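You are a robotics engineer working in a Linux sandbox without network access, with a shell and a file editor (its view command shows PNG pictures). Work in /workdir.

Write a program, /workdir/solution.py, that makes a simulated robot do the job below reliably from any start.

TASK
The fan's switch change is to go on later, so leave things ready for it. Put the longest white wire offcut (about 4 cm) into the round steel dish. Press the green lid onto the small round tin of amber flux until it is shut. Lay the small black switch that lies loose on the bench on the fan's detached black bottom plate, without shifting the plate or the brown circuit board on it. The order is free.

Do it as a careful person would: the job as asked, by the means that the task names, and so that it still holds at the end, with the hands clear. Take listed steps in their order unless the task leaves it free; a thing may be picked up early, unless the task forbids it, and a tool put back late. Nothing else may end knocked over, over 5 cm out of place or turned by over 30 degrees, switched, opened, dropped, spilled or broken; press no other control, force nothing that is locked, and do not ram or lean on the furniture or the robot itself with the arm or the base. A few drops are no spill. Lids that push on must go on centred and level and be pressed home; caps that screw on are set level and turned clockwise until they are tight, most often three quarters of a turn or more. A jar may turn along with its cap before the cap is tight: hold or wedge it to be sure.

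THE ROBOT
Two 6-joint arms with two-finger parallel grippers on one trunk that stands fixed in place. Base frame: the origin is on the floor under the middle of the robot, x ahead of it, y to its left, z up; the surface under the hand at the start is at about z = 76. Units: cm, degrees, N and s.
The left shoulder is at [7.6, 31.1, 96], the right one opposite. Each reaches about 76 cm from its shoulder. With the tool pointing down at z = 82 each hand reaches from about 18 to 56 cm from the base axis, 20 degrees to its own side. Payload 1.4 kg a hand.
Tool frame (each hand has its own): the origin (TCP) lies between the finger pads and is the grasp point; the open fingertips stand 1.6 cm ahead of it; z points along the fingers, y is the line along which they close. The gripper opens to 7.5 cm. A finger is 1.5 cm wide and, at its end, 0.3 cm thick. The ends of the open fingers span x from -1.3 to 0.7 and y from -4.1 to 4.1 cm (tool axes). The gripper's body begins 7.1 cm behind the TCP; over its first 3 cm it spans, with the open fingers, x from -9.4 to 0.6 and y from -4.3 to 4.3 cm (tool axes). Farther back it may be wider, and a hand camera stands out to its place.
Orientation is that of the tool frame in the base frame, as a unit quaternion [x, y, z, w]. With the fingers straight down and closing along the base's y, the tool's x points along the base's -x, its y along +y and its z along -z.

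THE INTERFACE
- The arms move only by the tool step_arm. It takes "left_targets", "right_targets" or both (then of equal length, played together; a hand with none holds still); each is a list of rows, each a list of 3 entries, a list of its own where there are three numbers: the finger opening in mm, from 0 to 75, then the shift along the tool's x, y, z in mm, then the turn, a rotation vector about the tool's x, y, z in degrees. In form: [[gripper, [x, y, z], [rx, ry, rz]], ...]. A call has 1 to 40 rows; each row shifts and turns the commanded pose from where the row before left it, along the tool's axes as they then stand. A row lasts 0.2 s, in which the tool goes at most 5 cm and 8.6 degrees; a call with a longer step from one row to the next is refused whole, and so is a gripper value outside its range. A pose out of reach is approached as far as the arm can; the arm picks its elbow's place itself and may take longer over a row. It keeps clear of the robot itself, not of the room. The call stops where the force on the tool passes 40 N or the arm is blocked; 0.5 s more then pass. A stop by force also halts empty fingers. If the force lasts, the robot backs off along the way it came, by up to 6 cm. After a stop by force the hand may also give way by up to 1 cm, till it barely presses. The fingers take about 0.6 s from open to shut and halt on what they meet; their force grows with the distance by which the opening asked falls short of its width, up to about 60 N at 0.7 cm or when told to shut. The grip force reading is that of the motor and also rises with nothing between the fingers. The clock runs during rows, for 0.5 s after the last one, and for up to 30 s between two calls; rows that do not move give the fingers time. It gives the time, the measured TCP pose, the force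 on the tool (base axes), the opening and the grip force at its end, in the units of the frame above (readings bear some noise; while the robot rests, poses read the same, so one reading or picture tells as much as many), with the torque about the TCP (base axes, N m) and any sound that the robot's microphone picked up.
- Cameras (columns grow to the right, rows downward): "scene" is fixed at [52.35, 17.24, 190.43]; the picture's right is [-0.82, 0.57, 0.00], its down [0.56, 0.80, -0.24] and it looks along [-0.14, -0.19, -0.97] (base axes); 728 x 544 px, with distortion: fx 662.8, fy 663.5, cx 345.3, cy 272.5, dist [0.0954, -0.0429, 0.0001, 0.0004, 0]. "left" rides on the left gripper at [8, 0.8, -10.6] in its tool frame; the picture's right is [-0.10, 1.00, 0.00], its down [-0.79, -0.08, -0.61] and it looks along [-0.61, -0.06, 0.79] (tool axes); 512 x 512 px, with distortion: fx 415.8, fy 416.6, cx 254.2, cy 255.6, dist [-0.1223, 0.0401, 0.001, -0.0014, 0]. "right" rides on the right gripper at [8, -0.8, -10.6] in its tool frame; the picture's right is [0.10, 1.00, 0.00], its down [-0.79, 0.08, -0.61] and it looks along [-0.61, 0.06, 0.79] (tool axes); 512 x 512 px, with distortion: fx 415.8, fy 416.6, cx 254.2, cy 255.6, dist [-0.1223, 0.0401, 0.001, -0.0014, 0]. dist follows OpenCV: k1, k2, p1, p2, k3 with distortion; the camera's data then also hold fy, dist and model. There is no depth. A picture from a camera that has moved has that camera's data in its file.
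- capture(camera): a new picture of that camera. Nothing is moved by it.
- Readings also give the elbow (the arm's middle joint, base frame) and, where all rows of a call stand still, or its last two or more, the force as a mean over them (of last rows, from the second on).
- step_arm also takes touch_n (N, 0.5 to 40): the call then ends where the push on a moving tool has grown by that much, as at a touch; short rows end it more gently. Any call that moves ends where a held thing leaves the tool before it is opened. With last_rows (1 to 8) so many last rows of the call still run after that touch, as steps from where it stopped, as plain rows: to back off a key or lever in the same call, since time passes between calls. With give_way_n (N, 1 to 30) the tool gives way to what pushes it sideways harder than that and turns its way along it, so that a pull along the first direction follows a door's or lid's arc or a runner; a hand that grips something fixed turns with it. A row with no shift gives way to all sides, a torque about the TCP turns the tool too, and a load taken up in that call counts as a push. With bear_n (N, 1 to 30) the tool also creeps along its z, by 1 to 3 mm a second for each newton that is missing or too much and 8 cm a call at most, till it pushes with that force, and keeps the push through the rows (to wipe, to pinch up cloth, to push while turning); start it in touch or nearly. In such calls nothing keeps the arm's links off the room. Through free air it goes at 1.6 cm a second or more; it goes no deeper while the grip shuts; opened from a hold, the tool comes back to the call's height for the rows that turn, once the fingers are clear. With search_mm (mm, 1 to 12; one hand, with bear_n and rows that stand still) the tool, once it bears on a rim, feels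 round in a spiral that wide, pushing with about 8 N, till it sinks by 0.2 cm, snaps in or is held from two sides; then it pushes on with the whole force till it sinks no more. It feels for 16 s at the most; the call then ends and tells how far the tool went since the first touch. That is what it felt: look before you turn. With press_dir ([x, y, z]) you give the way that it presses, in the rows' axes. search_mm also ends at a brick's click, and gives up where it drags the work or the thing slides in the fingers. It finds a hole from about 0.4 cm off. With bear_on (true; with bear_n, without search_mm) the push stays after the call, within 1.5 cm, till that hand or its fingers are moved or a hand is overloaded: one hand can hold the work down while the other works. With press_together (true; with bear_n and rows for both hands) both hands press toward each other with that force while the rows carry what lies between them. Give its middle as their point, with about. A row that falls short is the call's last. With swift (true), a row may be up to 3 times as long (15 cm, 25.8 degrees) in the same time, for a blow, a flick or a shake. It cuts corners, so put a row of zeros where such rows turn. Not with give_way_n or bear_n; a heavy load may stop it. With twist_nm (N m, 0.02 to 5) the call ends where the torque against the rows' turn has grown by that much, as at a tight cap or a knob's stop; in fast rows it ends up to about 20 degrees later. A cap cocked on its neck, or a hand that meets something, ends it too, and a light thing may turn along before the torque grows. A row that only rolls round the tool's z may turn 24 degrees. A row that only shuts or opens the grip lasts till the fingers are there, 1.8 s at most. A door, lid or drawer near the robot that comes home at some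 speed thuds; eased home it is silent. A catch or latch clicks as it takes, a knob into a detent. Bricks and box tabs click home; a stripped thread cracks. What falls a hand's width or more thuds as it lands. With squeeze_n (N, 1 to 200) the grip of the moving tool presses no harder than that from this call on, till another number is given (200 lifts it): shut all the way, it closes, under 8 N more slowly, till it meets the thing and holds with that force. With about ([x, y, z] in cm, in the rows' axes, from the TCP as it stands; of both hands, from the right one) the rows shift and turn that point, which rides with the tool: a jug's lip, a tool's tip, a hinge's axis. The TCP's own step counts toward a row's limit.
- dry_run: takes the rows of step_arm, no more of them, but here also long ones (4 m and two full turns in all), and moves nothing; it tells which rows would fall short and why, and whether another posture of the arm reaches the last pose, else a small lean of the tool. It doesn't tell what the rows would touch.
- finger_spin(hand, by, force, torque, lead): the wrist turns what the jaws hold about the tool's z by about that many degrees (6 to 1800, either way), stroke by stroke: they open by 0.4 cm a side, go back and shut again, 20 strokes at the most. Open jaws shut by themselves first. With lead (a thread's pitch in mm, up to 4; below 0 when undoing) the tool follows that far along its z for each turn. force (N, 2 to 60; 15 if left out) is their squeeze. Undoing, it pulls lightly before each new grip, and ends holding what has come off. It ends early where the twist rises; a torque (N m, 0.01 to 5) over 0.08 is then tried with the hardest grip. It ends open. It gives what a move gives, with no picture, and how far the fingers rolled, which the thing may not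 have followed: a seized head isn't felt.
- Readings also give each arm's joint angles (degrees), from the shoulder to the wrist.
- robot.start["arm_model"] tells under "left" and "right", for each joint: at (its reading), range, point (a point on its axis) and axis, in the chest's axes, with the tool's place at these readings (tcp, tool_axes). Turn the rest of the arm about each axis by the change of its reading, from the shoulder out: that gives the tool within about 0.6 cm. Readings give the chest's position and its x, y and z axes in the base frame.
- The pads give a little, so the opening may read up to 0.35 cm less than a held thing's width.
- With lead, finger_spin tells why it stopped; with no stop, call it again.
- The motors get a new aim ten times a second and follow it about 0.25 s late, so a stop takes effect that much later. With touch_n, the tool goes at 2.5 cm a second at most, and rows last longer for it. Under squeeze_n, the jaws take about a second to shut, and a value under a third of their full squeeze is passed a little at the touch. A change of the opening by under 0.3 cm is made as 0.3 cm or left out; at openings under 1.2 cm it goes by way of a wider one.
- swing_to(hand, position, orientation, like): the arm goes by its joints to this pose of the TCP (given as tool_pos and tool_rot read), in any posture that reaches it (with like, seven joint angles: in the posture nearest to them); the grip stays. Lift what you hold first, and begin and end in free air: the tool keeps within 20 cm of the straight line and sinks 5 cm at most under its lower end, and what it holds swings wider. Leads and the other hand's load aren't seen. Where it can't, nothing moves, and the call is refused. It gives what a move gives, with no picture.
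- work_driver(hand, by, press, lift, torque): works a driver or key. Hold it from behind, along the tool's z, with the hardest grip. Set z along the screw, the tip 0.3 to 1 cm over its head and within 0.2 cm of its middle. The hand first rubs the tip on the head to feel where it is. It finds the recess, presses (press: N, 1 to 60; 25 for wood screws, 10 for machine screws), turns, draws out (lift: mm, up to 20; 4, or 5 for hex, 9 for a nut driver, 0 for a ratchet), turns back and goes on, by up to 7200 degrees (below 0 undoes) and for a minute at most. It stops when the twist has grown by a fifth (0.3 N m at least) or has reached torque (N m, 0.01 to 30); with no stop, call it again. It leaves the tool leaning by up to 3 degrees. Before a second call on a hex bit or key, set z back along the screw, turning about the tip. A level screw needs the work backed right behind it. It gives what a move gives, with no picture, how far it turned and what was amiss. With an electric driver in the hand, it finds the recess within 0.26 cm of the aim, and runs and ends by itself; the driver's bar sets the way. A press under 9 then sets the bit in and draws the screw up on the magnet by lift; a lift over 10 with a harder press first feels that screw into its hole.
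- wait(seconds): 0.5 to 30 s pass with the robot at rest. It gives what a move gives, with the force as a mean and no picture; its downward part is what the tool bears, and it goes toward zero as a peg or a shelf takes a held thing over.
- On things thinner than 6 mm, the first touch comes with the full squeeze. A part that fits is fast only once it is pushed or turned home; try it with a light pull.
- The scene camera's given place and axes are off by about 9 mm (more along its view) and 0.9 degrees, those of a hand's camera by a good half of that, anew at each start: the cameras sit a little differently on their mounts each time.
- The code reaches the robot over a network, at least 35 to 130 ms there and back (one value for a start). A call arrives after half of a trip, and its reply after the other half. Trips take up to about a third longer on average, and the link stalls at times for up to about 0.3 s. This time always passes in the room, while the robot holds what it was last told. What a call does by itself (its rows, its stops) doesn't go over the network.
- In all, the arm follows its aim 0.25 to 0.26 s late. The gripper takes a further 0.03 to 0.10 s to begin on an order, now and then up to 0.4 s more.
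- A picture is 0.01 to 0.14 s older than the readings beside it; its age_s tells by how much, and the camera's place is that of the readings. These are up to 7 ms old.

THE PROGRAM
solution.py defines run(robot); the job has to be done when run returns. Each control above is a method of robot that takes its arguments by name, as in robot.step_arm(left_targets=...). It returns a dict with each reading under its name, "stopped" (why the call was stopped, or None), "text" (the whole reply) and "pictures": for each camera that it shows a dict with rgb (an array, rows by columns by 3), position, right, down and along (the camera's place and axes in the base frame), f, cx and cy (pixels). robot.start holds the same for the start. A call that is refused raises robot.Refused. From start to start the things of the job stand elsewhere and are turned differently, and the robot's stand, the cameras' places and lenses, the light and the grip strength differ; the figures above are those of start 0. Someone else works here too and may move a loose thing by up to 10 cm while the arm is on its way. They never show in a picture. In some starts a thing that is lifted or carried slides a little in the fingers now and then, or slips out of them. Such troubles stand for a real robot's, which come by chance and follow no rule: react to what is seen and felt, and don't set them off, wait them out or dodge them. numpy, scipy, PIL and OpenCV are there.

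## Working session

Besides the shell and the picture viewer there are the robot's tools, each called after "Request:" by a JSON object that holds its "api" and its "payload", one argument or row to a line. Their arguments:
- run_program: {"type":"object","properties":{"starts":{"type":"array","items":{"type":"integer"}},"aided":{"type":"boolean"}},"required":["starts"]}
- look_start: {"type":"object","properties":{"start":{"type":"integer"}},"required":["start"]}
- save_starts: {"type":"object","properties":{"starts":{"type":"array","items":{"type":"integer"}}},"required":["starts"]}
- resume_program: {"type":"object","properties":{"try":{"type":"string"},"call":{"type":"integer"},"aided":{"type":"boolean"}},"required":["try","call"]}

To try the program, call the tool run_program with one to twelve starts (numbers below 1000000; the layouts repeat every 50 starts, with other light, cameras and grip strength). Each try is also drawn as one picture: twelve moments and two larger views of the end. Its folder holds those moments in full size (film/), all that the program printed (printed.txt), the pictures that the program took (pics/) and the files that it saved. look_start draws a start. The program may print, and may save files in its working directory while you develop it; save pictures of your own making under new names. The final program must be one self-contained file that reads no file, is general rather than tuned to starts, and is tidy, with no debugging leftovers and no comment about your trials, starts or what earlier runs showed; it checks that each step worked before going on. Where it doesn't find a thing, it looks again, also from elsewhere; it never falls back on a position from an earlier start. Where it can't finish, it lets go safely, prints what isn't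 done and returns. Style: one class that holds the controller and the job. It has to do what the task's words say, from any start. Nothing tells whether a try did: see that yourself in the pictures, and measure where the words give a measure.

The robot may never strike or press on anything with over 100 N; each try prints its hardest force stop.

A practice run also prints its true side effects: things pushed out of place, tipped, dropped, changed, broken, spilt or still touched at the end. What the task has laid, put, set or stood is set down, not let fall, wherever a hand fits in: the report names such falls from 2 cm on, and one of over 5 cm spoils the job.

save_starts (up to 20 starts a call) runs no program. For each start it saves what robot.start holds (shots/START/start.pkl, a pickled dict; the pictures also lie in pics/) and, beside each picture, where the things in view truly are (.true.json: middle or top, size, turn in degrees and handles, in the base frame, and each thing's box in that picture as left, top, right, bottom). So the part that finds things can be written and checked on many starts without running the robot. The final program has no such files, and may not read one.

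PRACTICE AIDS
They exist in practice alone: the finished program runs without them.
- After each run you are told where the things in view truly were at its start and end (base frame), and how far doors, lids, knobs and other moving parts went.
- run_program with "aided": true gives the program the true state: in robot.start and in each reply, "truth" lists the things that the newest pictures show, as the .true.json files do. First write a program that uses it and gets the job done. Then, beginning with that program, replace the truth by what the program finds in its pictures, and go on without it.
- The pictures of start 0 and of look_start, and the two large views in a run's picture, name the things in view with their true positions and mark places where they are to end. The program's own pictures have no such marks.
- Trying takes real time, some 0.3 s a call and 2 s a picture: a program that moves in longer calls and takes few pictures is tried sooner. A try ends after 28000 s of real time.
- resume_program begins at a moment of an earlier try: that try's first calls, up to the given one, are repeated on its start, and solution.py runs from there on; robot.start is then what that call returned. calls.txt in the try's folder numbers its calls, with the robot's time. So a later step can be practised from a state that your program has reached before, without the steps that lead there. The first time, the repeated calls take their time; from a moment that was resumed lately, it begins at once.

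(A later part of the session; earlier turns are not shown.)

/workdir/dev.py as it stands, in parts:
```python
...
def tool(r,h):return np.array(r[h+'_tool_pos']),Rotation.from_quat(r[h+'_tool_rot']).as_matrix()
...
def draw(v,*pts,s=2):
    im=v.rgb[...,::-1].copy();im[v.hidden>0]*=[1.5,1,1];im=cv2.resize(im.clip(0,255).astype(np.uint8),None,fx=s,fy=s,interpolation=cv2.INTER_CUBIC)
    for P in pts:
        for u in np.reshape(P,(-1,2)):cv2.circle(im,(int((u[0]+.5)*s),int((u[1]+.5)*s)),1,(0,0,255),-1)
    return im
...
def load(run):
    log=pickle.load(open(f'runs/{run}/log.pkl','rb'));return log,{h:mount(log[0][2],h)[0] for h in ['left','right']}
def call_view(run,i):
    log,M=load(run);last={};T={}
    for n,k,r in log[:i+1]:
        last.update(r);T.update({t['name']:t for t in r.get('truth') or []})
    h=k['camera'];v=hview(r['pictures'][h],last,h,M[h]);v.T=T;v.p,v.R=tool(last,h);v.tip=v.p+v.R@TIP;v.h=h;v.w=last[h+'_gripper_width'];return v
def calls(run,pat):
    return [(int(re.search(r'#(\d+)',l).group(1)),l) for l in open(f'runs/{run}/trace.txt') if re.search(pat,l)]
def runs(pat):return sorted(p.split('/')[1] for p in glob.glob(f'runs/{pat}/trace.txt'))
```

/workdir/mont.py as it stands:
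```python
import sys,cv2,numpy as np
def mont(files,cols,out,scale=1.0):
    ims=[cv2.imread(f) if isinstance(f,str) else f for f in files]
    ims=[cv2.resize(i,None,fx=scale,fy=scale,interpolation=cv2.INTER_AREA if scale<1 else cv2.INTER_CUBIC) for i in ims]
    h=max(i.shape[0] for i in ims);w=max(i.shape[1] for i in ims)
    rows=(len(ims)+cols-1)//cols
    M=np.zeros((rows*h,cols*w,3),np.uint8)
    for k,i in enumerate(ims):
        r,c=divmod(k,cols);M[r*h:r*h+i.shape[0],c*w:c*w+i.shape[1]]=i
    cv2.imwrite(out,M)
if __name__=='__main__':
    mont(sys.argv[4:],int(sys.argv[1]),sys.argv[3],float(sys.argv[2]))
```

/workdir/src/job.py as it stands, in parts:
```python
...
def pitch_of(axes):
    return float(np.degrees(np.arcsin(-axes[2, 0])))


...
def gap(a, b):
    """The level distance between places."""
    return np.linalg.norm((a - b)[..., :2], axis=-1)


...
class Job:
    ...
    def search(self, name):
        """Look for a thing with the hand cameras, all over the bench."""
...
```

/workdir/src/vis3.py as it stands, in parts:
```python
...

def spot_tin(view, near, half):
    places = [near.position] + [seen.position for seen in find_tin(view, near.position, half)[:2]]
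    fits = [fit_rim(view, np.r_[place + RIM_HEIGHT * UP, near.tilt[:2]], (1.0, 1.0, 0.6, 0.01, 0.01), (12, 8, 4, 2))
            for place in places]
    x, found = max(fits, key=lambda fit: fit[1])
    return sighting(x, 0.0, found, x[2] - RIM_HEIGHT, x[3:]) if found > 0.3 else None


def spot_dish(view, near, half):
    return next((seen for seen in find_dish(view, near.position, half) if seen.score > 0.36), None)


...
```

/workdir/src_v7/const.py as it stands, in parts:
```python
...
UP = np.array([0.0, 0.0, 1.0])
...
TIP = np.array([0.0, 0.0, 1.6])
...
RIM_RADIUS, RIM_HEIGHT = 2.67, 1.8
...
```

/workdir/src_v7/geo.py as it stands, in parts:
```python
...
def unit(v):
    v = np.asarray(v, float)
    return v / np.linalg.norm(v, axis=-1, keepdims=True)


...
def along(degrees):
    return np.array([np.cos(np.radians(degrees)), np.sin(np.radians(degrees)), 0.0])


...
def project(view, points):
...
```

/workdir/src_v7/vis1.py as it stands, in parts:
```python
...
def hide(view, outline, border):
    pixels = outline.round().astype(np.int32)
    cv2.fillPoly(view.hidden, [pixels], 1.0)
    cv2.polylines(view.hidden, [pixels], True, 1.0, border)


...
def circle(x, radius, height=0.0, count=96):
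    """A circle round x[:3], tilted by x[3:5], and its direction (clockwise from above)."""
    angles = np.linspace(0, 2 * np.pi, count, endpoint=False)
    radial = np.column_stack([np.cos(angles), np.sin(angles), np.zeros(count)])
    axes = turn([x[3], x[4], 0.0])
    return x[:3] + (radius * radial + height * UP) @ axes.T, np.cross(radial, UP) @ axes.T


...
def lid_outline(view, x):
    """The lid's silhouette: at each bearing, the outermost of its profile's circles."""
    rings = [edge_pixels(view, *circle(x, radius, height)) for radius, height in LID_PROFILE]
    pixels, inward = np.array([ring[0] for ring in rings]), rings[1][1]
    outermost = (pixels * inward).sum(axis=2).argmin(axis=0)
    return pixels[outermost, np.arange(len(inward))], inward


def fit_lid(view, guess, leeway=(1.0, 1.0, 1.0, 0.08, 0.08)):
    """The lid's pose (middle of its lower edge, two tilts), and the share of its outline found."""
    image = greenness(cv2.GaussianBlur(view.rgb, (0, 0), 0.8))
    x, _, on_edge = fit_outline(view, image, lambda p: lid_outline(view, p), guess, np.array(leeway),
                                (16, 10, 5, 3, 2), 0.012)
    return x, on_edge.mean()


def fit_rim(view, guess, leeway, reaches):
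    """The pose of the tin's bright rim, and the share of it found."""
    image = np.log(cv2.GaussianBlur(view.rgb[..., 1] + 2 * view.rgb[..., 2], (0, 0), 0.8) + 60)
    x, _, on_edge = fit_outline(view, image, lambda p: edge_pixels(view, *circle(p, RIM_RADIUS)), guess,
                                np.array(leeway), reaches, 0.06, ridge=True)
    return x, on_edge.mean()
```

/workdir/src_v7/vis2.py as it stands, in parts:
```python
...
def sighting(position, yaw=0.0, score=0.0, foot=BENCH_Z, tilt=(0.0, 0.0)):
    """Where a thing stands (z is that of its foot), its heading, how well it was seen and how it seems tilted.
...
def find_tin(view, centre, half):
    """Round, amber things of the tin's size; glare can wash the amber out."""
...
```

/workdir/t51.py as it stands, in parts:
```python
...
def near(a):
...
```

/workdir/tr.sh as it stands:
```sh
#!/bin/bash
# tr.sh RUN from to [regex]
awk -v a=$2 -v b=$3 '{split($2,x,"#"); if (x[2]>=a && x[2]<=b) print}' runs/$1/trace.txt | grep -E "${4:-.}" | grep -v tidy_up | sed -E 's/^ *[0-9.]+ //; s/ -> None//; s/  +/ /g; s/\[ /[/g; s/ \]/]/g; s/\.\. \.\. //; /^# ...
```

```bash
cd /workdir && cat src/vis2.py
```

```text
# Finding things in a picture laid flat

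def plan_view(view, centre, half, cell, height):
    """The picture laid flat on the level `height` over the bench; rows run along x, columns along y."""
    xs, ys = (c + np.arange(-h, h + cell / 2, cell) for c, h in zip(centre[:2], np.broadcast_to(half, 2)))
    grid = np.stack(np.meshgrid(xs, ys, [BENCH_Z + height], indexing="ij"), axis=-1)[:, :, 0]
    pixels = project(view, grid)
    return SimpleNamespace(rgb=sample(view.rgb, pixels), seen=in_sight(view, pixels), grid=grid, cell=cell)


def stencil(plan, reach):
    span = np.arange(-round(reach / plan.cell), round(reach / plan.cell) + 1) * plan.cell
    return np.meshgrid(span, span, indexing="ij")


def mean_over(plan, image, shape, least=0.4):
    """The mean of the seen part of an image under a shape, at every place; NaN where too little is seen."""
    kernel, seen = (shape / shape.sum()).astype(np.float32), plan.seen.astype(np.float32)
    share = cv2.filter2D(seen, -1, kernel, borderType=cv2.BORDER_CONSTANT)
    total = cv2.filter2D(image.astype(np.float32) * seen, -1, kernel, borderType=cv2.BORDER_CONSTANT)
    return np.where(share > least, total / np.maximum(share, least), np.nan)


def disc_and_surround(plan, image, radius, ring):
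    """The mean over a disc, and the highest mean among eight sectors of a ring round it."""
    u, v = stencil(plan, ring[1])
    distance, sector = np.hypot(u, v), np.floor(np.arctan2(v, u) / (np.pi / 4)) % 8
    around = [mean_over(plan, image, (distance > ring[0]) & (distance < ring[1]) & (sector == k)) for k in range(8)]
    return mean_over(plan, image, distance < radius), np.fmax.reduce(around)


def edge_field(plan, faint, blur=0.8, sharp=False):
    """Each cell's edge direction as a doubled angle, so that it doesn't matter which side is brighter.

    With `sharp`, soft shadows and reflections are left out.
    """
    image = cv2.GaussianBlur(np.log(plan.rgb + 10), (0, 0), blur)
    if sharp:
        image -= cv2.GaussianBlur(image, (0, 0), 4 * blur)
    gx, gy = cv2.Sobel(image, cv2.CV_32F, 0, 1) / 8, cv2.Sobel(image, cv2.CV_32F, 1, 0) / 8
    weight = plan.seen / ((gx * gx + gy * gy).mean(axis=2) + faint ** 2)
    return [(part.mean(axis=2) * weight).astype(np.float32) for part in (gx * gx - gy * gy, 2 * gx * gy)]


def outline_score(plan, field, points, normals):
    """At every place: how well the edges follow an outline laid there (1 at best)."""
    cells = np.round(points[:, :2] / plan.cell).astype(int)
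    pad, doubled = np.abs(cells).max(), 2 * np.arctan2(normals[:, 1], normals[:, 0])
    score = 0.0
    for part, weights in zip(field, (np.cos(doubled), np.sin(doubled))):
        kernel = np.zeros((2 * pad + 1, 2 * pad + 1), np.float32)
        np.add.at(kernel, tuple((cells + pad).T), weights / len(points))
        score = score + cv2.filter2D(part, -1, kernel, borderType=cv2.BORDER_CONSTANT)
    return score


def peaks(plan, score, least, apart=3.0, count=5):
    """The best places of a score map, best first."""
    score, found = np.nan_to_num(score, nan=-9.0), []
    while len(found) < count and score.max() > least:
        place = plan.grid[np.unravel_index(score.argmax(), score.shape)]
        found.append(sighting(place, score=score.max()))
        score[np.linalg.norm(plan.grid - place, axis=-1) < apart] = -9.0
    return found


def sighting(position, yaw=0.0, score=0.0, foot=BENCH_Z, tilt=(0.0, 0.0)):
    """Where a thing stands (z is that of its foot), its heading, how well it was seen and how it seems tilted.

    It is `certain` to be there where the scene camera saw it arrive, and `tracked` once a hand camera has seen it.
    """
    return SimpleNamespace(position=np.array([position[0], position[1], foot]), yaw=float(yaw), score=float(score),
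                           tilt=np.array([tilt[0], tilt[1], 0.0]), certain=False, tracked=False)


def find_lid(view, centre, half):
    plan = plan_view(view, centre, half, 0.2, 0.6)
    red, green, blue = np.log(plan.rgb + 15).transpose(2, 0, 1)
    hue = np.minimum(green - red, 3 * (green - blue)).clip(-0.1, 0.35)
    inside, around = disc_and_surround(plan, hue, 2.7, (3.3, 4.3))
    return peaks(plan, inside - around, 0.08)


def find_tin(view, centre, half):
    """Round, amber things of the tin's size; glare can wash the amber out."""
    plan = plan_view(view, centre, np.add(half, 3.0), 0.2, RIM_HEIGHT)
    red, green, blue = np.log(plan.rgb + 15).transpose(2, 0, 1)
    amber = np.minimum(red - blue, 2 * (green - blue)).clip(0.0, 0.6)
    inside, around = disc_and_surround(plan, amber, 2.4, (2.9, 3.9))
    warm = disc_and_surround(plan, red - green, 2.4, (2.9, 3.9))[0] > 0.0
    rim = circle(np.zeros(5), RIM_RADIUS)[0]
    return peaks(plan, warm * (outline_score(plan, edge_field(plan, 0.08), rim, rim) + 0.5 * (inside - around)), 0.4)


def find_wire(view, centre, half):
    """Straight pale bars of the offcut's length and thickness; its thin tail is left out.

    A bar has to end at both ends or be evenly thick, unlike a wedge of pale ground. It looks longer to a camera
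    that is lower than it reads.
    """
    plan = plan_view(view, centre, half, 0.08, WIRE_RADIUS)
    image = cv2.GaussianBlur(np.log(plan.rgb[..., 1:].mean(axis=2) + 15), (0, 0), 0.8)
    image = cv2.morphologyEx(image, cv2.MORPH_OPEN, np.ones((3, 3), np.uint8))
    ridge = cv2.morphologyEx(image, cv2.MORPH_TOPHAT, cv2.getStructuringElement(cv2.MORPH_ELLIPSE, (13, 13)))
    crest = cv2.dilate(ridge, np.ones((15, 15), np.uint8))
    bars = (ridge > 0.48 * crest) & (ridge > 0.08) & plan.seen
    _, labels, stats, _ = cv2.connectedComponentsWithStats(bars.astype(np.uint8))
    found, longest = [], WIRE_LENGTH * (1.15 + MOST_SINK / (view.place[2] - BENCH_Z))
    for label in np.flatnonzero(np.abs(stats[:, cv2.CC_STAT_AREA] * plan.cell ** 2 - 1.8) < 1.1):
        bar = labels == label
        points = plan.grid[bar][:, :2]
        middle, (spread, directions) = points.mean(axis=0), np.linalg.eigh(np.cov(points.T))
        width, length = np.sqrt(12 * spread)
        if WIRE_LENGTH - 0.7 < length < longest and 0.25 < width < 0.7:
            beyond = np.outer(length / 2 + np.arange(0.0, 1.3, plan.cell), directions[:, 1])
            cells = (middle + np.array([beyond, -beyond]) - plan.grid[0, 0, :2]) / plan.cell
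            ends = np.median(image[bar]) - sample(image, cells[..., ::-1]).min(axis=1)
            quarters = np.histogram((points - middle) @ directions[:, 1], np.linspace(-0.4, 0.4, 5) * length)[0]
            evenness = (quarters.min() / quarters.max() - 0.76) / 0.13
            score = ridge[bar].mean() * np.clip(max(ends.min() / 0.1, evenness), 0.2, 1.0)
            found.append(sighting(middle, heading(directions[:, 1]), score))
    return sorted(found, key=lambda seen: -seen.score)


def find_switch(view, centre, half):
    """Small things that stand out from the bare bench all round them."""
    plan = plan_view(view, centre, np.add(half, 3.0), 0.15, 0.6)
    grey = cv2.GaussianBlur(plan.rgb.mean(axis=2), (0, 0), 0.7)
    usual = np.median(grey[plan.seen]) if plan.seen.any() else 0
    ground = cv2.medianBlur(np.where(plan.seen, grey, usual).astype(np.uint8), 27)
    contrast = np.abs(np.log((grey + 10) / (ground + 10.0)))
    inside, around = disc_and_surround(plan, (contrast - 0.15).clip(0, 0.5), 1.4, (2.0, 3.0))
    within = (np.abs(plan.grid[..., :2] - centre[:2]) <= half).all(axis=-1)
    return peaks(plan, np.where(within, inside.clip(0, 0.12) + 0.1 * inside - 4 * around, 0), 0.01, count=8)


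def find_changes(view, earlier, centre, half):
    """Small patches in which two pictures of a fixed camera differ."""
    plan, before = (plan_view(picture, centre, half, 0.2, 1.0) for picture in (view, earlier))
    change = cv2.GaussianBlur(np.log((plan.rgb + 25) / (before.rgb + 25)), (0, 0), 0.8)
    change = np.abs(change - cv2.GaussianBlur(change, (0, 0), 8)).max(axis=2)
    disc = np.hypot(*stencil(plan, 1.6)) < 1.6
    return peaks(plan, mean_over(plan, (change - 0.06).clip(0, 0.2), disc), 0.008, apart=4.0, count=8)


def placed(points, x):
    """Points of a model that stands at x[:3] and heads x[3] degrees."""
    return x[:3] + np.asarray(points, float) @ turn(np.radians(x[3]) * UP).T


def shape_outline(view, parts, place, yaw):
    """The edges of convex parts as this camera sees them on the level of `place`, and their normals."""
    lines = []
    for part in parts:
        corners = placed(part, np.r_[place, yaw])
        flat = view.place + (corners - view.place) * ((place[2] - view.place[2]) / (corners[:, 2:] - view.place[2]))
        hull = cv2.convexHull((flat - place)[:, :2].astype(np.float32))[:, 0]
        lines.append(polyline(np.vstack([hull, hull[:1]]), 0.08))
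    points, tangents = (np.vstack(part) for part in zip(*lines))
    return points, tangents[:, ::-1] * [1, -1]


def match_shape(view, parts, middle, half, yaws):
    """Place and heading of a small thing whose middle lies within `half` of this one, seen from close by."""
    plan = plan_view(view, middle, half + 2.0, 0.045, middle[2] - BENCH_Z)
    field = edge_field(plan, 0.02, 1.0, sharp=True)
    within = np.linalg.norm(plan.grid - middle, axis=-1) < half
    found = [sighting(middle)]
    for yaw in yaws:
        score = within * outline_score(plan, field, *shape_outline(view, parts, middle, yaw))
        found += [sighting(seen.position, yaw, seen.score) for seen in peaks(plan, score, 0.0, count=1)]
    return max(found, key=lambda seen: seen.score)


def match_wire(view, foot, half, yaws=HALF_TURN):
    return match_shape(view, [WIRE_SHAPE], foot + WIRE_RADIUS * UP, half, yaws)


def match_switch(view, foot, half, yaws=FULL_TURN):
    """The best match among the ways in which the switch can rest."""
    found = []
    for roll, dip, weight in SWITCH_RESTS:
        axes = Rotation.from_euler("xy", [roll, dip], degrees=True)
        body, cover, flange, button = (axes.apply(part) for part in SWITCH_PARTS)
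        tops = [part[np.argsort(-part[:, 2])[:4]] for part in (body if roll else cover, flange)]
        found.append(match_shape(view, [body, button] + tops, foot + SWITCH_MIDDLE * UP, half, yaws))
        found[-1].score *= weight
    return max(found, key=lambda seen: seen.score)


def find_dish(view, centre, half):
    """Round rims of the dish's size."""
    plan = plan_view(view, centre, np.add(half, DISH_RADIUS), 0.2, DISH_HEIGHT)
    rim = circle(np.zeros(5), DISH_RADIUS)[0]
    return peaks(plan, outline_score(plan, edge_field(plan, 0.04), rim, rim), 0.3, apart=8.0)


def find_plate(view, centre, half):
    """The black plate by its outline; the brown board on it tells which way round it lies."""
    plan = plan_view(view, centre, np.add(half, 11.0), 0.3, PLATE_OUTLINE[0, 2])
    field, (points, tangents) = edge_field(plan, 0.12), polyline(PLATE_OUTLINE, 0.3)
    found = []
    for yaw in range(-180, 180, 3):
        pose = np.array([0, 0, 0, yaw])
        score = outline_score(plan, field, placed(points, pose), placed(np.cross(tangents, UP), pose))
        for seen in peaks(plan, score, 0.35, count=1):
            marks = [sample(view.rgb, project(view, placed(polyline(line, 0.2)[0], np.r_[seen.position, yaw])))
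                     for line in (BOARD_LINE, HOUSING_LINE)]
            brown, black = (np.median(np.log((rgb[:, 0] + 10) / (rgb[:, 1] + 10))) for rgb in marks)
            found.append(sighting(seen.position, yaw, seen.score + np.clip(brown - black, -0.15, 0.15)))
    return sorted(found, key=lambda seen: -seen.score)[:1]


def match_housing(view, plate, half):
    """The plate's pose from close by, by its housing's corner and vents; their size tells how far off they are."""
    middle = np.array([-6.0, 5.4, CLEAR_PATCH[2]])
    lines = [polyline(HOUSING_CORNER, 0.15)] + [polyline(vent, 0.07) for vent in VENTS]
    points, tangents = (np.vstack(part) for part in zip(*lines))
    found = [sighting(plate.position, plate.yaw)]
    for rise in np.arange(-1.5, 2.1, 0.25):
        plan = plan_view(view, placed(middle, np.r_[plate.position, plate.yaw]), half + 3.0, 0.07, middle[2] + rise)
        field = edge_field(plan, 0.05, 0.8)
        for yaw in plate.yaw + np.arange(-12, 13, 3):
            pose = np.array([0, 0, 0, yaw])
            score = outline_score(plan, field, placed(points - middle, pose), placed(np.cross(tangents, UP), pose))
            for seen in peaks(plan, score, 0.0, count=1):
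                found.append(sighting(seen.position - placed(middle, pose), yaw, seen.score, BENCH_Z + rise))
    return max(found, key=lambda seen: seen.score)
```

```bash
cd /workdir && cat > t69.py <<'EOF'
from dev import *
ims=[]
for i in (117,195,312,365):
    v=call_view('040_start27',i)
    T=v.T['flux tin']['centre']
    print(i,T,[ (s.position,round(s.score,2)) for s in find_tin(v,np.array([50.,14,76]),7.0)])
    ims.append(draw(v,project(v,circle(np.r_[T[:2],77.8,0,0],RIM_RADIUS)[0]),s=1))
cv2.imwrite('v/t69.png',np.vstack([np.hstack(ims[:2]),np.hstack(ims[2:])]))
EOF
python3 t69.py
```

```text
117 [50.4, 15.2, 76.9] [(array([51. , 14.8, 76. ]), 0.85)]
195 [50.5, 15.2, 76.9] [(array([50.4, 15.2, 76. ]), 0.79)]
312 [50.5, 15.2, 76.9] [(array([51., 15., 76.]), 0.83)]
365 [50.5, 15.2, 76.9] [(array([50.6, 15.2, 76. ]), 0.61)]
```

View /workdir/v/t69.png

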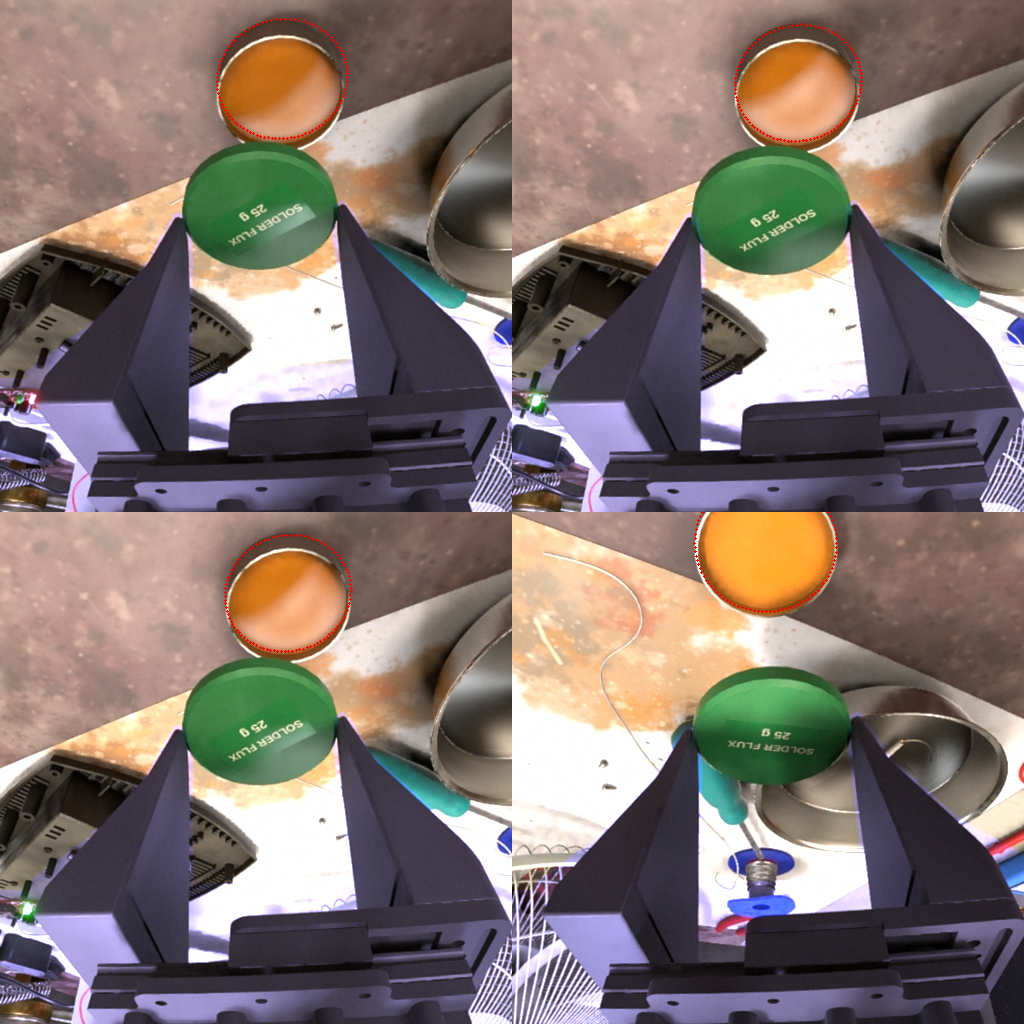

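```bash
cd /workdir && cat > t70.py <<'EOF'
from dev import *
ims=[]
for i,tilt in ((117,(-1.65,-3.23)),(195,(-0.9,-1.5)),(240,(-.9,-1.5)),(312,(-.9,-1.5))):
    v=call_view('040_start27',i)
    lid,f=fit_lid(v,np.r_[v.tip+[0,0,-.3],np.radians(tilt)],(0.5,0.5,0.3,0.08,0.08)); print('lid',lid,np.degrees(lid[3:]),f); hide(v,lid_outline(v,lid)[0],7)
    s=find_tin(v,np.array([50.,14,76]),5.0)[0]
    row=[]
    for dz in (0,-.5,-1,.5):
        d=unit(s.position+RIM_HEIGHT*UP-v.place); p=s.position+RIM_HEIGHT*UP+d*dz/d[2]
        x,f=fit_rim(v,np.r_[p,np.radians(tilt)],(1.0, 1.0, 0.6, 0.01, 0.01), (12, 8, 4, 2)); print(i,dz,x[:3],np.degrees(x[3:]),round(f,2))
        if dz==0: im=draw(v,project(v,circle(x,RIM_RADIUS)[0]),s=3)[0:520,550:1100]; ims.append(im)
cv2.imwrite('v/t70.png',np.vstack([np.hstack(ims[:2]),np.hstack(ims[2:])]))
EOF
python3 t70.py
```

```text
lid [52.36 13.12 82.21 -0.02 -0.08] [-1.21 -4.61] 0.8645833333333334
117 0 [50.39 15.1  77.77] [-1.91 -3.62] 0.4
117 -0.5 [50.44 15.06 77.64] [-2.1 -4.2] 0.45
117 -1 [50.45 15.05 77.63] [-2.04 -4.25] 0.45
117 0.5 [50.17 15.2  78.39] [-1.73 -3.7 ] 0.22
lid [51.93 13.08 82.93 -0.02 -0.05] [-0.99 -2.71] 0.7916666666666666
195 0 [50.08 15.23 78.76] [-1.09 -2.24] 0.22
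195 -0.5 [50.37 15.14 77.91] [-1.23 -2.43] 0.43
195 -1 [51.08 14.9  77.75] [-1.07 -1.43] 0.76
195 0.5 [50.06 15.23 78.85] [-0.98 -2.38] 0.21
lid [51.83 12.79 82.89 -0.01 -0.05] [-0.4  -2.91] 0.8229166666666666
240 0 [49.96 15.25 78.95] [-1.13 -2.38] 0.27
240 -0.5 [50.06 15.2  78.77] [-1.08 -2.31] 0.19
240 -1 [51.09 14.9  77.71] [-0.92 -1.56] 0.79
240 0.5 [49.94 15.27 79.01] [-1.18 -2.38] 0.27
lid [52.15 12.92 82.73 -0.02 -0.07] [-0.94 -4.03] 0.8229166666666666
312 0 [50.08 15.28 78.85] [-1.02 -2.57] 0.23
312 -0.5 [51.09 14.98 77.68] [-0.95 -1.54] 0.78
312 -1 [51.09 14.97 77.68] [-0.95 -1.56] 0.78
312 0.5 [50.07 15.29 78.87] [-1.01 -2.48] 0.22
```

View /workdir/v/t70.png

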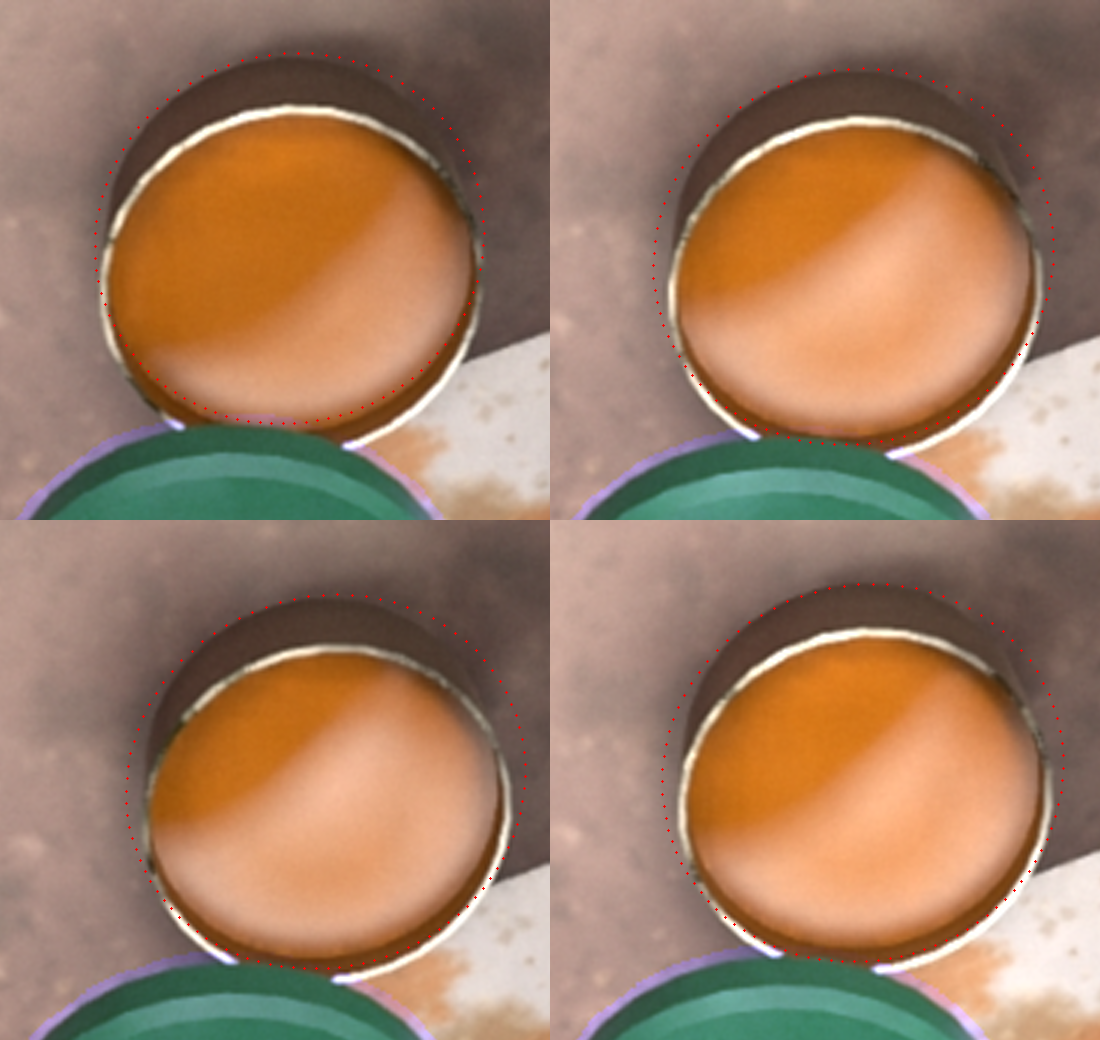

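```bash
cd /workdir && ./tr.sh 040_start27 115 130 . 250; cat > t71.py <<'EOF'
from dev import *
from multiprocessing import Pool
import time
def vec(s): return np.array([float(x) for x in s.split()])
def one(run):
    out=[]
    for i,l in calls(run,r'sight tin view 5'):
        try:
            m=re.search(r'-> \[([^\]]*)\] y\S+ s(\S+) t\[([^\]]*)\]',l); pos,sc,tilt=vec(m[1]),float(m[2]),np.radians(vec(m[3]))
            v=call_view(run,i)
        except Exception as e: continue
        if v.w>6.5: continue
        lid,f=fit_lid(v,np.r_[v.tip+[0,0,-.3],tilt],(0.5,0.5,0.3,0.08,0.08))
        if f>.5: hide(v,lid_outline(v,lid)[0],7)
        places=[s.position for s in find_tin(v,pos*[1,1,0]+[0,0,76],5.0)[:2]]
        if not places: out.append((run,i,sc,-1,-1,0,0,0)); continue
        t=time.time()
        def best(offs):
            return max((fit_rim(v,np.r_[p+o+RIM_HEIGHT*UP,tilt],(1.0,1.0,0.6,0.01,0.01),(12,8,4,2)) for p in places for o in offs),key=lambda f:f[1])
        a=best([np.zeros(3)]); t=time.time(); b=best([np.zeros(3)]+[0.7*along(k) for k in range(0,360,60)]); t=time.time()-t
        out.append((run,i,sc,round(a[1],2),round(b[1],2),round(gap(b[0][:3],pos),2),round(b[0][2]-RIM_HEIGHT-pos[2],2),round(t,2)))
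    return out
if __name__=='__main__':
    with Pool() as P: R=sum(P.map(one,[r for r in runs('0*') if int(r[:3])>=15 and not r.startswith(('038','039'))]),[])
    print(len(R)); A=np.array([r[2:] for r in R],float); print(np.percentile(A,[0,5,25,50,75,95,100],axis=0))
    for r in R:
        if r[4]-r[2]>0.1 or r[5]>0.2 or r[4]<0.5: print(r)
EOF
timeout 550 python3 t71.py
```

```text
#115 pick left lid .. tip [37.87 -1.13 78.29] lag -0.94 w 5.76 F -2.1 sink 0.21
#116 carry left [52.14 13.09 82.8] <-21,13,-0> tip [52.29 13.15 82.93] lag 0.13 w 5.68 F 0.5 sink 0.21
#117 sight tin view 5.00 -> [50.39 15.08 75.75] y0 s0.44 t[-1.65 -3.23] TRUE [50.4, 15.2, 76.9] y-99.0 t0
#120 lid_over_rim left [50.39 15.08 77.55] -> [50.23 15.14 80.79 -0. -0.05] [50.11 15.27 77.52] tip [50.21 15.14 81.69] lag -0.52 w 5.68 F -1.2 sink 0.21 TRUE lid-tin [-0.7 0.2 4.6] t1 askew 1.5
#126 lid_over_rim left [50.11 15.27 77.52] -> [50.31 15.17 80.27 -0.01 -0.06] [50.04 15.31 77.51] tip [50.3 15.18 81.18] lag -0.24 w 5.68 F -0.2 sink 0.21 TRUE lid-tin [-0.6 0.3 4.1] t1 askew 1.2
#127 !! ['stopped in row 1 (left hand): the held thing left the tool; the commanded pose is now the measured one']
#127 XX seat_lid Setback('stopped in row 1 (left hand): the held thing left the tool; the commanded pose is now the measured one')
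#130 survey plate [64.1 -8.9 76.] y21 s0.96; dish [58.4 24. 76.] y0 s0.66; lid [46.6 13.8 76.] y0 s0.43
#130 choose left lid [46.6 13.8 85.] -> <-22,10,0>
101
[[ 0.38  0.25  0.45  0.   -0.18  0.11]
 [ 0.53  0.53  0.55  0.   -0.03  0.11]
 [ 0.62  0.62  0.64  0.   -0.01  0.11]
 [ 0.68  0.68  0.68  0.    0.    0.12]
 [ 0.71  0.71  0.71  0.01  0.01  0.12]
 [ 0.78  0.78  0.78  0.03  0.24  0.13]
 [ 1.    1.    1.    1.58  1.57  0.13]]
('018_start36', 122, 0.45, np.float64(0.45), np.float64(0.45), np.float64(0.02), np.float64(0.06), 0.12)
('020_start34', 191, 0.38, np.float64(0.25), np.float64(0.57), np.float64(1.58), np.float64(1.57), 0.12)
('020_start34', 327, 0.47, np.float64(0.43), np.float64(0.59), np.float64(0.8), np.float64(-0.04), 0.12)
('040_start27', 117, 0.44, np.float64(0.38), np.float64(0.74), np.float64(0.71), np.float64(0.15), 0.12)
```

```bash
cd /workdir && python3 - <<'EOF'
p='src/vis3.py'; s=open(p).read()
old=s[s.index('def spot_tin'):s.index('def spot_dish')]
new='''def spot_tin(view, near, half):
    """The rim is fitted from several places, as the tin's foot and shadow may have drawn the rough find aside."""
    places = [near.position] + [seen.position for seen in find_tin(view, near.position, half)[:2]]
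    places += [place + 0.7 * along(yaw) for place in places for yaw in range(0, 360, 60)]
    fits = [fit_rim(view, np.r_[place + RIM_HEIGHT * UP, near.tilt[:2]], (1.0, 1.0, 0.6, 0.01, 0.01), (12, 8, 4, 2))
            for place in places]
    x, found = max(fits, key=lambda fit: fit[1])
    return sighting(x, 0.0, found, x[2] - RIM_HEIGHT, x[3:]) if found > 0.3 else None


'''
open(p,'w').write(s.replace(old,new))
EOF
cat > t72.py <<'EOF'
from dev import *
def vec(s): return np.array([float(x) for x in s.split()])
ims=[]
for run,i in (('020_start34',191),('020_start34',327),('040_start27',117),('018_start36',122)):
    l=[l for j,l in calls(run,'sight tin view 5') if j==i][0]; print(l.strip()[:150])
    m=re.search(r'-> \[([^\]]*)\] y\S+ s(\S+) t\[([^\]]*)\]',l); pos,tilt=vec(m[1]),np.radians(vec(m[3]))
    v=call_view(run,i)
    lid,f=fit_lid(v,np.r_[v.tip+[0,0,-.3],tilt],(0.5,0.5,0.3,0.08,0.08)); hide(v,lid_outline(v,lid)[0],7)
    s=spot_tin(v,sighting(pos,tilt=tilt),5.0); print('  ',s.position,s.score)
    ims.append(draw(v,project(v,circle(np.r_[s.position+RIM_HEIGHT*UP,s.tilt[:2]],RIM_RADIUS)[0]),s=2)[:520,250:800])
cv2.imwrite('v/t70.png',np.vstack([np.hstack(ims[:2]),np.hstack(ims[2:])]))
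EOF
python3 t72.py
```

```text
227.9 #191 sight tin view 5.00 -> [43.89 -0.5  74.8 ] y0 s0.38 t[14.17  0.04]  TRUE [43.6, -1.5, 76.9] y-113.0 t0
   [43.23 -1.93 76.37] 0.5729166666666666
355.2 #327 sight tin view 5.00 -> [41.81 -1.12 76.13] y0 s0.47 t[17.48  4.76]  TRUE [41.9, -1.8, 76.9] y-125.0 t0
   [42.01 -1.9  76.09] 0.59375
137.8 #117 sight tin view 5.00 -> [50.39 15.08 75.75] y0 s0.44 t[-1.65 -3.23]  TRUE [50.4, 15.2, 76.9] y-99.0 t0
   [51.06 14.84 75.9 ] 0.7395833333333334
144.9 #122 sight tin view 5.00 -> [45.37  3.86 76.11] y0 s0.45 t[0.24 1.02]
   [45.35  3.87 76.18] 0.4583333333333333
```

View /workdir/v/t70.png

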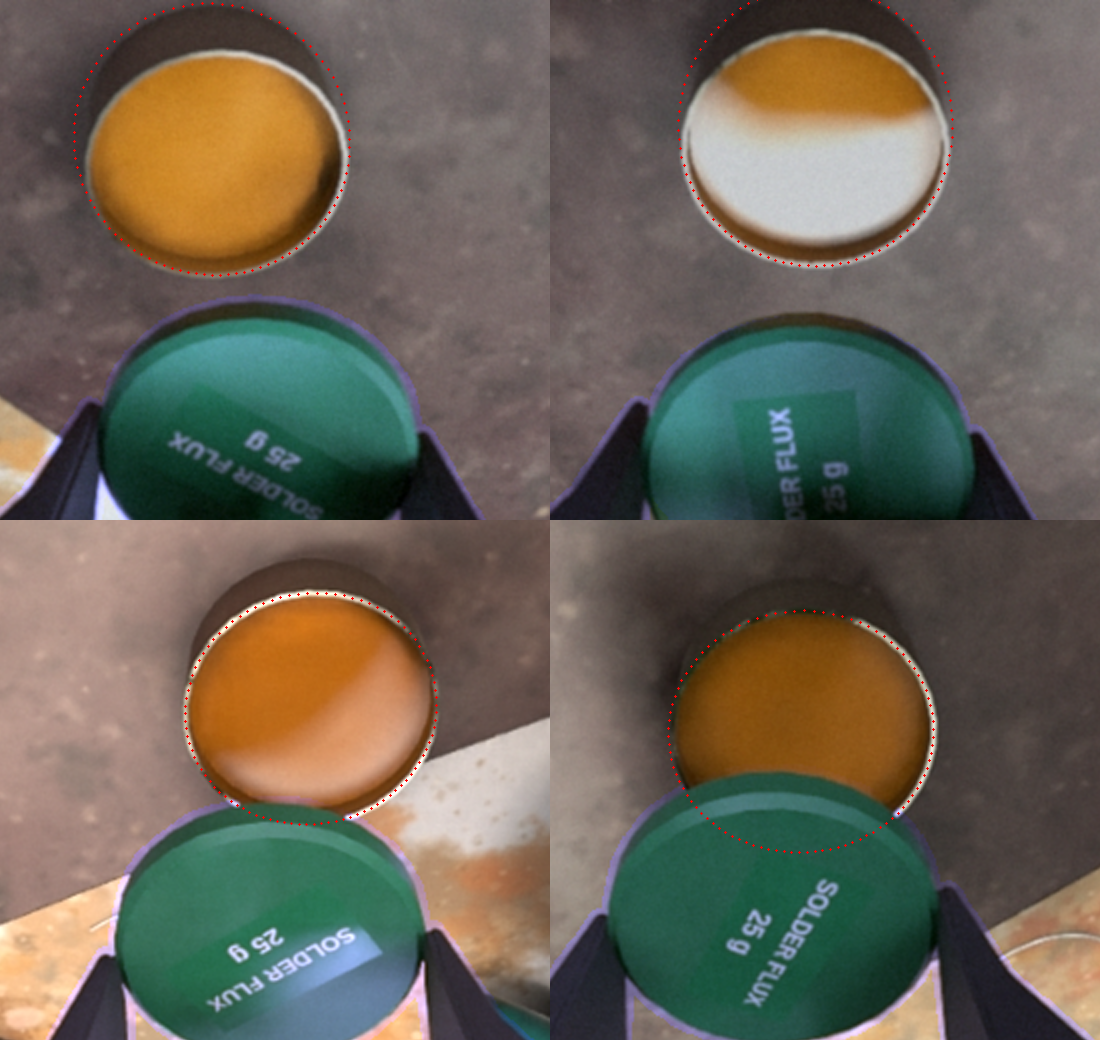

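```bash
cd /workdir && ./tr.sh 040_start7 92 165 'XX|lower|lid_over|relay|pick|seat|press|choose|release|sight|carry|survey' 230; cat > t73.py <<'EOF'
from dev import *
import sys
log=pickle.load(open(f'runs/{sys.argv[1]}/log.pkl','rb')); h=sys.argv[2]
for j in range(int(sys.argv[3]),int(sys.argv[4])):
    if log[j][0]!='step_arm' or h+'_targets' not in log[j][1]: print(j,log[j][0]); continue
    p,R=tool(log[j][2],h); print(j,len(log[j][1][h+'_targets']),np.round(p+R@TIP,2),'%.1f'%pitch_of(R),np.array(log[j][2][h+'_wrist_force']),np.array(log[j][2][h+'_joint angles']), log[j][2][h+'_gripper_width'])
EOF
python3 t73.py 040_start7 left 122 182
```

```text
#94 survey plate [62. -12.8 76.] y21 s0.97; dish [57. 20.4 76.] y0 s0.69; lid [27.4 -14. 76.] y0 s0.40; tin [25. 8.2 76.] y0 s0.88
#94 choose left lid [27.4 -14. 85.] -> <-64,20,0>
#97 sight lid view 7.00 -> [24.56 -15.63 77.09] y0 s1.00 t[-4.5 -2.64] TRUE [25.5, -12.8, 76.4] y66.0 t0
#97 choose left lid [24.56 -15.63 77.09] -> <-98,9,3>
#99 sight lid view 3.50 -> [24.33 -15.73 76.67] y0 s1.00 t[-3.05 -1.43] TRUE [25.5, -12.8, 76.4] y66.0 t0
#101 sight lid view 2.50 -> [24.19 -15.39 76.53] y0 s1.00 t[-2.31 -1.35] TRUE [25.5, -12.8, 76.4] y66.0 t0
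#103 sight lid view 2.50 -> [24.16 -15.27 76.46] y0 s1.00 t[-3.26 -1.26] TRUE [25.5, -12.8, 76.4] y66.0 t0
#118 lower left [24.16 -15.27 76.46] 1.50 -> True tip [24.18 -15.31 76.62] lag 2.14 w 7.45 F 3.3 sink 0.00
#118 sight lid view 2.86 -> [24.16 -15.27 76.1] y0 s1.00 t[-3.3 -1.26] TRUE [25.5, -12.8, 76.4] y66.0 t0
#122 pick left lid .. tip [24.18 -14.95 79.4] lag 0.08 w 5.85 F -2.9 sink 0.36
#123 carry left [22.33 4.58 82.8] <-85,7,2> tip [22.47 4.38 83.79] lag 0.99 w 5.81 F -1.1 sink 0.36
#124 sight tin view 5.00 -> [22.29 7.13 75.51] y0 s0.92 t[-3.44 -1.49] TRUE [22.8, 9.6, 76.9] y-167.0 t0
#128 lid_over_rim left [22.29 7.13 77.31] -> [22.33 7.08 81.2 -0.06 -0.04] [22.19 7.26 77.34] tip [22.37 6.96 81.59] lag 1.52 w 5.81 F 0.7 sink 0.36 TRUE lid-tin [0.3 -0.5 5.] t0 askew 0.8
#131 lid_over_rim left [22.19 7.26 77.34] -> [22.18 7.32 80.06 -0.06 -0.04] [22.16 7.33 77.34] tip [22.22 7.18 80.43] lag 1.51 w 5.81 F 1.2 sink 0.36 TRUE lid-tin [0.1 -0.3 3.9] t0 askew 0.9
#133 lid_over_rim left [22.16 7.33 77.34] -> [22.14 7.35 79.42 -0.06 -0.04] [22.12 7.37 77.35] tip [22.17 7.19 79.77] lag 1.49 w 5.81 F 2.6 sink 0.36 TRUE lid-tin [0.1 -0.2 3.2] t0 askew 0.7
#140 lower left [22.11 7.34 77.7] 1.20 -> True tip [22.17 7.31 79.19] lag 2.66 w 5.81 F 1.7 sink 0.36 TRUE lid-tin [0.1 -0.2 2.6] t0
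#143 release left tip [21.88 7.79 82.97] lag 1.95 w 7.18 F -2.1 sink 0.36 TRUE lid-tin [-0.4 0.3 1.2] t12
#143 seat_lid left tip [21.88 7.79 82.97] lag 1.95 w 7.18 F -2.1 sink 0.36
#144 sight lid view 2.50 -> [21.87 7.48 77.34] y0 s1.00 t[-11.09 -10.88] TRUE [22.4, 9.9, 78.1] y74.0 t12
#164 lower left [21.89 7.19 78.18] 1.50 -> True tip [21.91 7.18 78.45] lag 3.31 w 0.00 F 9.1 sink 0.36 TRUE lid-tin [-0.4 0.3 1.3] t3
122 5 [ 24.18 -14.95  79.76] 6.4 [-0.3  0.1 -2.9] [ 69.7  58.9   0.   53.8  61.   88.1 -27.9] 5.85
123 11 [22.47  4.38 84.15] 7.3 [ 2.5 -4.1 -1.1] [ 59.8  14.4   0.  116.3  41.9  88.4 -25.4] 5.81
124 capture
125 3 [22.29  6.99 82.46] 6.8 [ 2.  -4.  -0.4] [ 57.7  12.3   0.  123.5  37.5  88.3 -27.3] 5.81
126 1 [22.46  6.86 82.26] 7.5 [ 0.7 -1.   0.3] [ 57.6  12.3   0.  123.9  36.3  88.3 -27.4] 5.81
127 1 [22.37  6.96 81.94] 7.6 [ 1.9 -2.4  0.7] [ 57.7  12.3   0.  124.9  35.2  88.3 -27.4] 5.81
128 capture
129 1 [22.25  7.07 81.08] 7.7 [0.2 0.1 3. ] [ 57.7  13.    0.  126.4  32.8  88.3 -27.4] 5.81
130 1 [22.22  7.18 80.79] 7.7 [ 0.6 -0.9  1.2] [ 57.7  13.2   0.  126.9  32.2  88.3 -27.4] 5.81
131 capture
132 1 [22.17  7.19 80.13] 7.6 [-1.5  1.8  2.6] [ 57.7  14.1   0.  127.6  30.6  88.3 -27.4] 5.81
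133 capture
134 1 [22.19  7.24 79.92] 7.6 [-1.1  0.   1.6] [ 57.6  14.3   0.  127.9  30.1  88.3 -27.4] 5.81
135 1 [22.14  7.27 79.7 ] 7.6 [-0.6 -1.   1.4] [ 57.6  14.6   0.  128.2  29.5  88.3 -27.4] 5.81
136 1 [22.16  7.27 79.62] 7.7 [-0.8 -0.6  2.6] [ 57.6  14.7   0.  128.4  29.2  88.3 -27.4] 5.81
137 1 [22.17  7.26 79.57] 7.7 [-1.1  0.2  1.4] [ 57.6  14.8   0.  128.4  29.   88.3 -27.4] 5.81
138 1 [22.17  7.27 79.57] 7.7 [-0.6 -0.6  1.7] [ 57.6  14.8   0.  128.4  29.   88.3 -27.4] 5.81
139 1 [22.17  7.3  79.55] 7.7 [0.4 0.7 1.3] [ 57.6  14.8   0.  128.4  29.   88.3 -27.4] 5.81
140 1 [22.17  7.31 79.55] 7.7 [ 0.8 -1.2  1.7] [ 57.6  14.8   0.  128.4  29.   88.3 -27.4] 5.81
141 1 [22.01  7.58 79.6 ] 7.1 [ 0.1 -0.9 -0.7] [ 57.6  14.7   0.  128.3  29.8  88.3 -27.4] 5.81
142 2 [22.01  7.55 79.6 ] 7.1 [ 0.5 -2.5 -0.7] [ 57.7  14.7   0.  128.4  29.7  88.3 -27.4] 7.18
143 4 [21.88  7.79 83.33] 6.8 [-1.9  2.4 -2.1] [ 57.6   9.4   0.  124.7  39.1  88.3 -27.4] 7.18
144 capture
145 2 [21.97  7.69 85.33] 6.9 [-1.4  1.1 -2.2] [ 57.5   7.4   0.  121.9  43.8  88.3 -27.5] 7.18
146 4 [21.99  7.63 85.52] 6.9 [-0.6 -0.6 -0.7] [ 57.6   7.4   0.  121.5  44.2  88.3 -27.5] 0.0
147 2 [22.29  6.94 82.39] 7.7 [1.2 0.8 0.9] [ 57.8  11.5   0.  124.6  36.1  88.3 -27.4] 0.0
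148 1 [22.14  7.15 82.15] 7.6 [ 0.5 -0.7  1.4] [ 57.8  11.4   0.  125.3  35.5  88.3 -27.3] 0.0
149 1 [22.08  7.15 81.96] 7.7 [0.9 0.2 1.4] [ 57.9  11.5   0.  125.9  34.9  88.3 -27.2] 0.0
150 1 [22.01  7.2  81.67] 7.7 [1.  0.1 2. ] [ 58.   11.8   0.  126.3  34.2  88.3 -27.1] 0.0
151 1 [21.95  7.19 81.46] 7.7 [0.2 0.5 2.5] [ 58.1  11.9   0.  126.6  33.7  88.3 -27. ] 0.0
152 1 [21.88  7.26 81.18] 7.6 [1.2 0.4 2.3] [ 58.1  12.3   0.  127.   33.   88.3 -27. ] 0.0
153 1 [21.87  7.13 80.91] 7.7 [-0.4  0.3  1.5] [ 58.2  12.7   0.  127.1  32.4  88.3 -26.8] 0.0
154 1 [21.91  7.14 80.71] 7.7 [0.7 0.7 1.7] [ 58.2  13.1   0.  127.3  31.8  88.3 -26.9] 0.0
155 1 [21.91  7.12 80.47] 7.7 [0.1 0.3 2. ] [ 58.2  13.4   0.  127.5  31.3  88.3 -26.8] 0.0
156 1 [21.87  7.21 80.19] 7.7 [0.6 0.3 1.4] [ 58.2  13.7   0.  128.   30.6  88.3 -26.8] 0.0
157 1 [21.86  7.15 79.97] 7.7 [1.3 0.1 1.4] [ 58.2  14.1   0.  128.1  30.   88.3 -26.8] 0.0
158 1 [21.85  7.23 79.63] 7.5 [-0.5  0.9  2.2] [ 58.2  14.5   0.  128.4  29.4  88.3 -26.8] 0.0
159 1 [21.88  7.18 79.45] 7.7 [-0.3 -0.4  1.6] [ 58.2  14.8   0.  128.6  28.8  88.3 -26.8] 0.0
160 1 [21.9   7.13 79.17] 7.7 [1.1 0.1 1.8] [ 58.2  15.3   0.  128.8  28.1  88.3 -26.8] 0.0
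161 1 [21.85  7.2  78.95] 7.7 [0.7 0.7 0.3] [ 58.2  15.5   0.  129.1  27.6  88.3 -26.8] 0.0
162 1 [21.89  7.18 78.85] 7.7 [-0.5  1.9  4.3] [ 58.2  15.7   0.  129.1  27.3  88.3 -26.8] 0.0
163 1 [21.9   7.17 78.84] 7.7 [-0.5  0.4  5.9] [ 58.2  15.7   0.  129.1  27.3  88.4 -26.8] 0.0
164 1 [21.91  7.18 78.81] 7.7 [-1.4  1.9  9.1] [ 58.2  15.8   0.  129.2  27.2  88.4 -26.8] 0.0
165 1 [21.97  7.21 78.81] 7.5 [-2.8  3.6  6.2] [ 58.   16.    0.  128.8  27.6  88.4 -26.9] 0.0
166 1 [21.99  7.19 78.78] 6.8 [-3.2  2.8  8. ] [ 58.   16.8   0.  127.9  28.5  88.4 -26.9] 0.0
167 1 [22.04  7.21 78.77] 6.3 [-3.3  4.   8.5] [ 57.9  17.3   0.  127.3  29.2  88.4 -27. ] 0.0
168 1 [22.07  7.21 78.74] 5.6 [-4.   2.7  8.1] [ 57.8  18.    0.  126.4  30.1  88.4 -27. ] 0.0
169 1 [22.14  7.19 78.7 ] 5.2 [-3.1  4.1 11.1] [ 57.8  18.5   0.  125.8  30.6  88.4 -27. ] 0.0
170 1 [22.17  7.17 78.65] 4.7 [-4.5  4.9 15.3] [ 57.8  19.1   0.  125.1  31.2  88.4 -27. ] 0.0
171 1 [22.19  7.15 78.62] 4.3 [-4.6  4.4 16.8] [ 57.8  19.6   0.  124.6  31.8  88.4 -27. ] 0.0
172 1 [22.21  7.14 78.57] 3.8 [-2.7  4.2 20. ] [ 57.7  20.2   0.  124.   32.3  88.5 -27. ] 0.0
173 1 [22.2   7.17 78.53] 3.2 [-3.5  4.3 22.1] [ 57.7  20.7   0.  123.4  33.   88.5 -27. ] 0.0
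174 1 [22.22  7.16 78.49] 2.8 [-4.8  5.5 24.5] [ 57.7  21.3   0.  122.7  33.6  88.5 -27. ] 0.0
175 1 [22.19  7.13 78.44] 2.3 [-4.8  5.4 26.3] [ 57.9  21.8   0.  122.2  34.1  88.7 -26.8] 0.0
176 1 [22.21  7.12 78.4 ] 1.6 [-5.2  4.1 28.8] [ 57.9  22.5   0.  121.4  34.9  88.8 -26.7] 0.0
177 1 [22.24  7.14 78.36] 1.0 [-5.4  4.7 31.4] [ 58.   23.    0.  120.8  35.5  88.9 -26.6] 0.0
178 1 [22.23  7.16 78.27] 0.4 [-5.4  5.1 32.7] [ 58.   23.7   0.  120.1  36.2  89.1 -26.5] 0.0
179 8 [22.56  6.88 80.42] 7.2 [ 1.8 -3.4 -1.2] [ 57.4  14.9   0.  125.6  32.1  88.4 -27.4] 0.0
180 4 [22.28  7.39 83.64] 6.6 [ 1.1 -0.9 -2.6] [ 57.4  10.4   0.  122.7  40.3  88.4 -27.5] 0.0
181 capture
```

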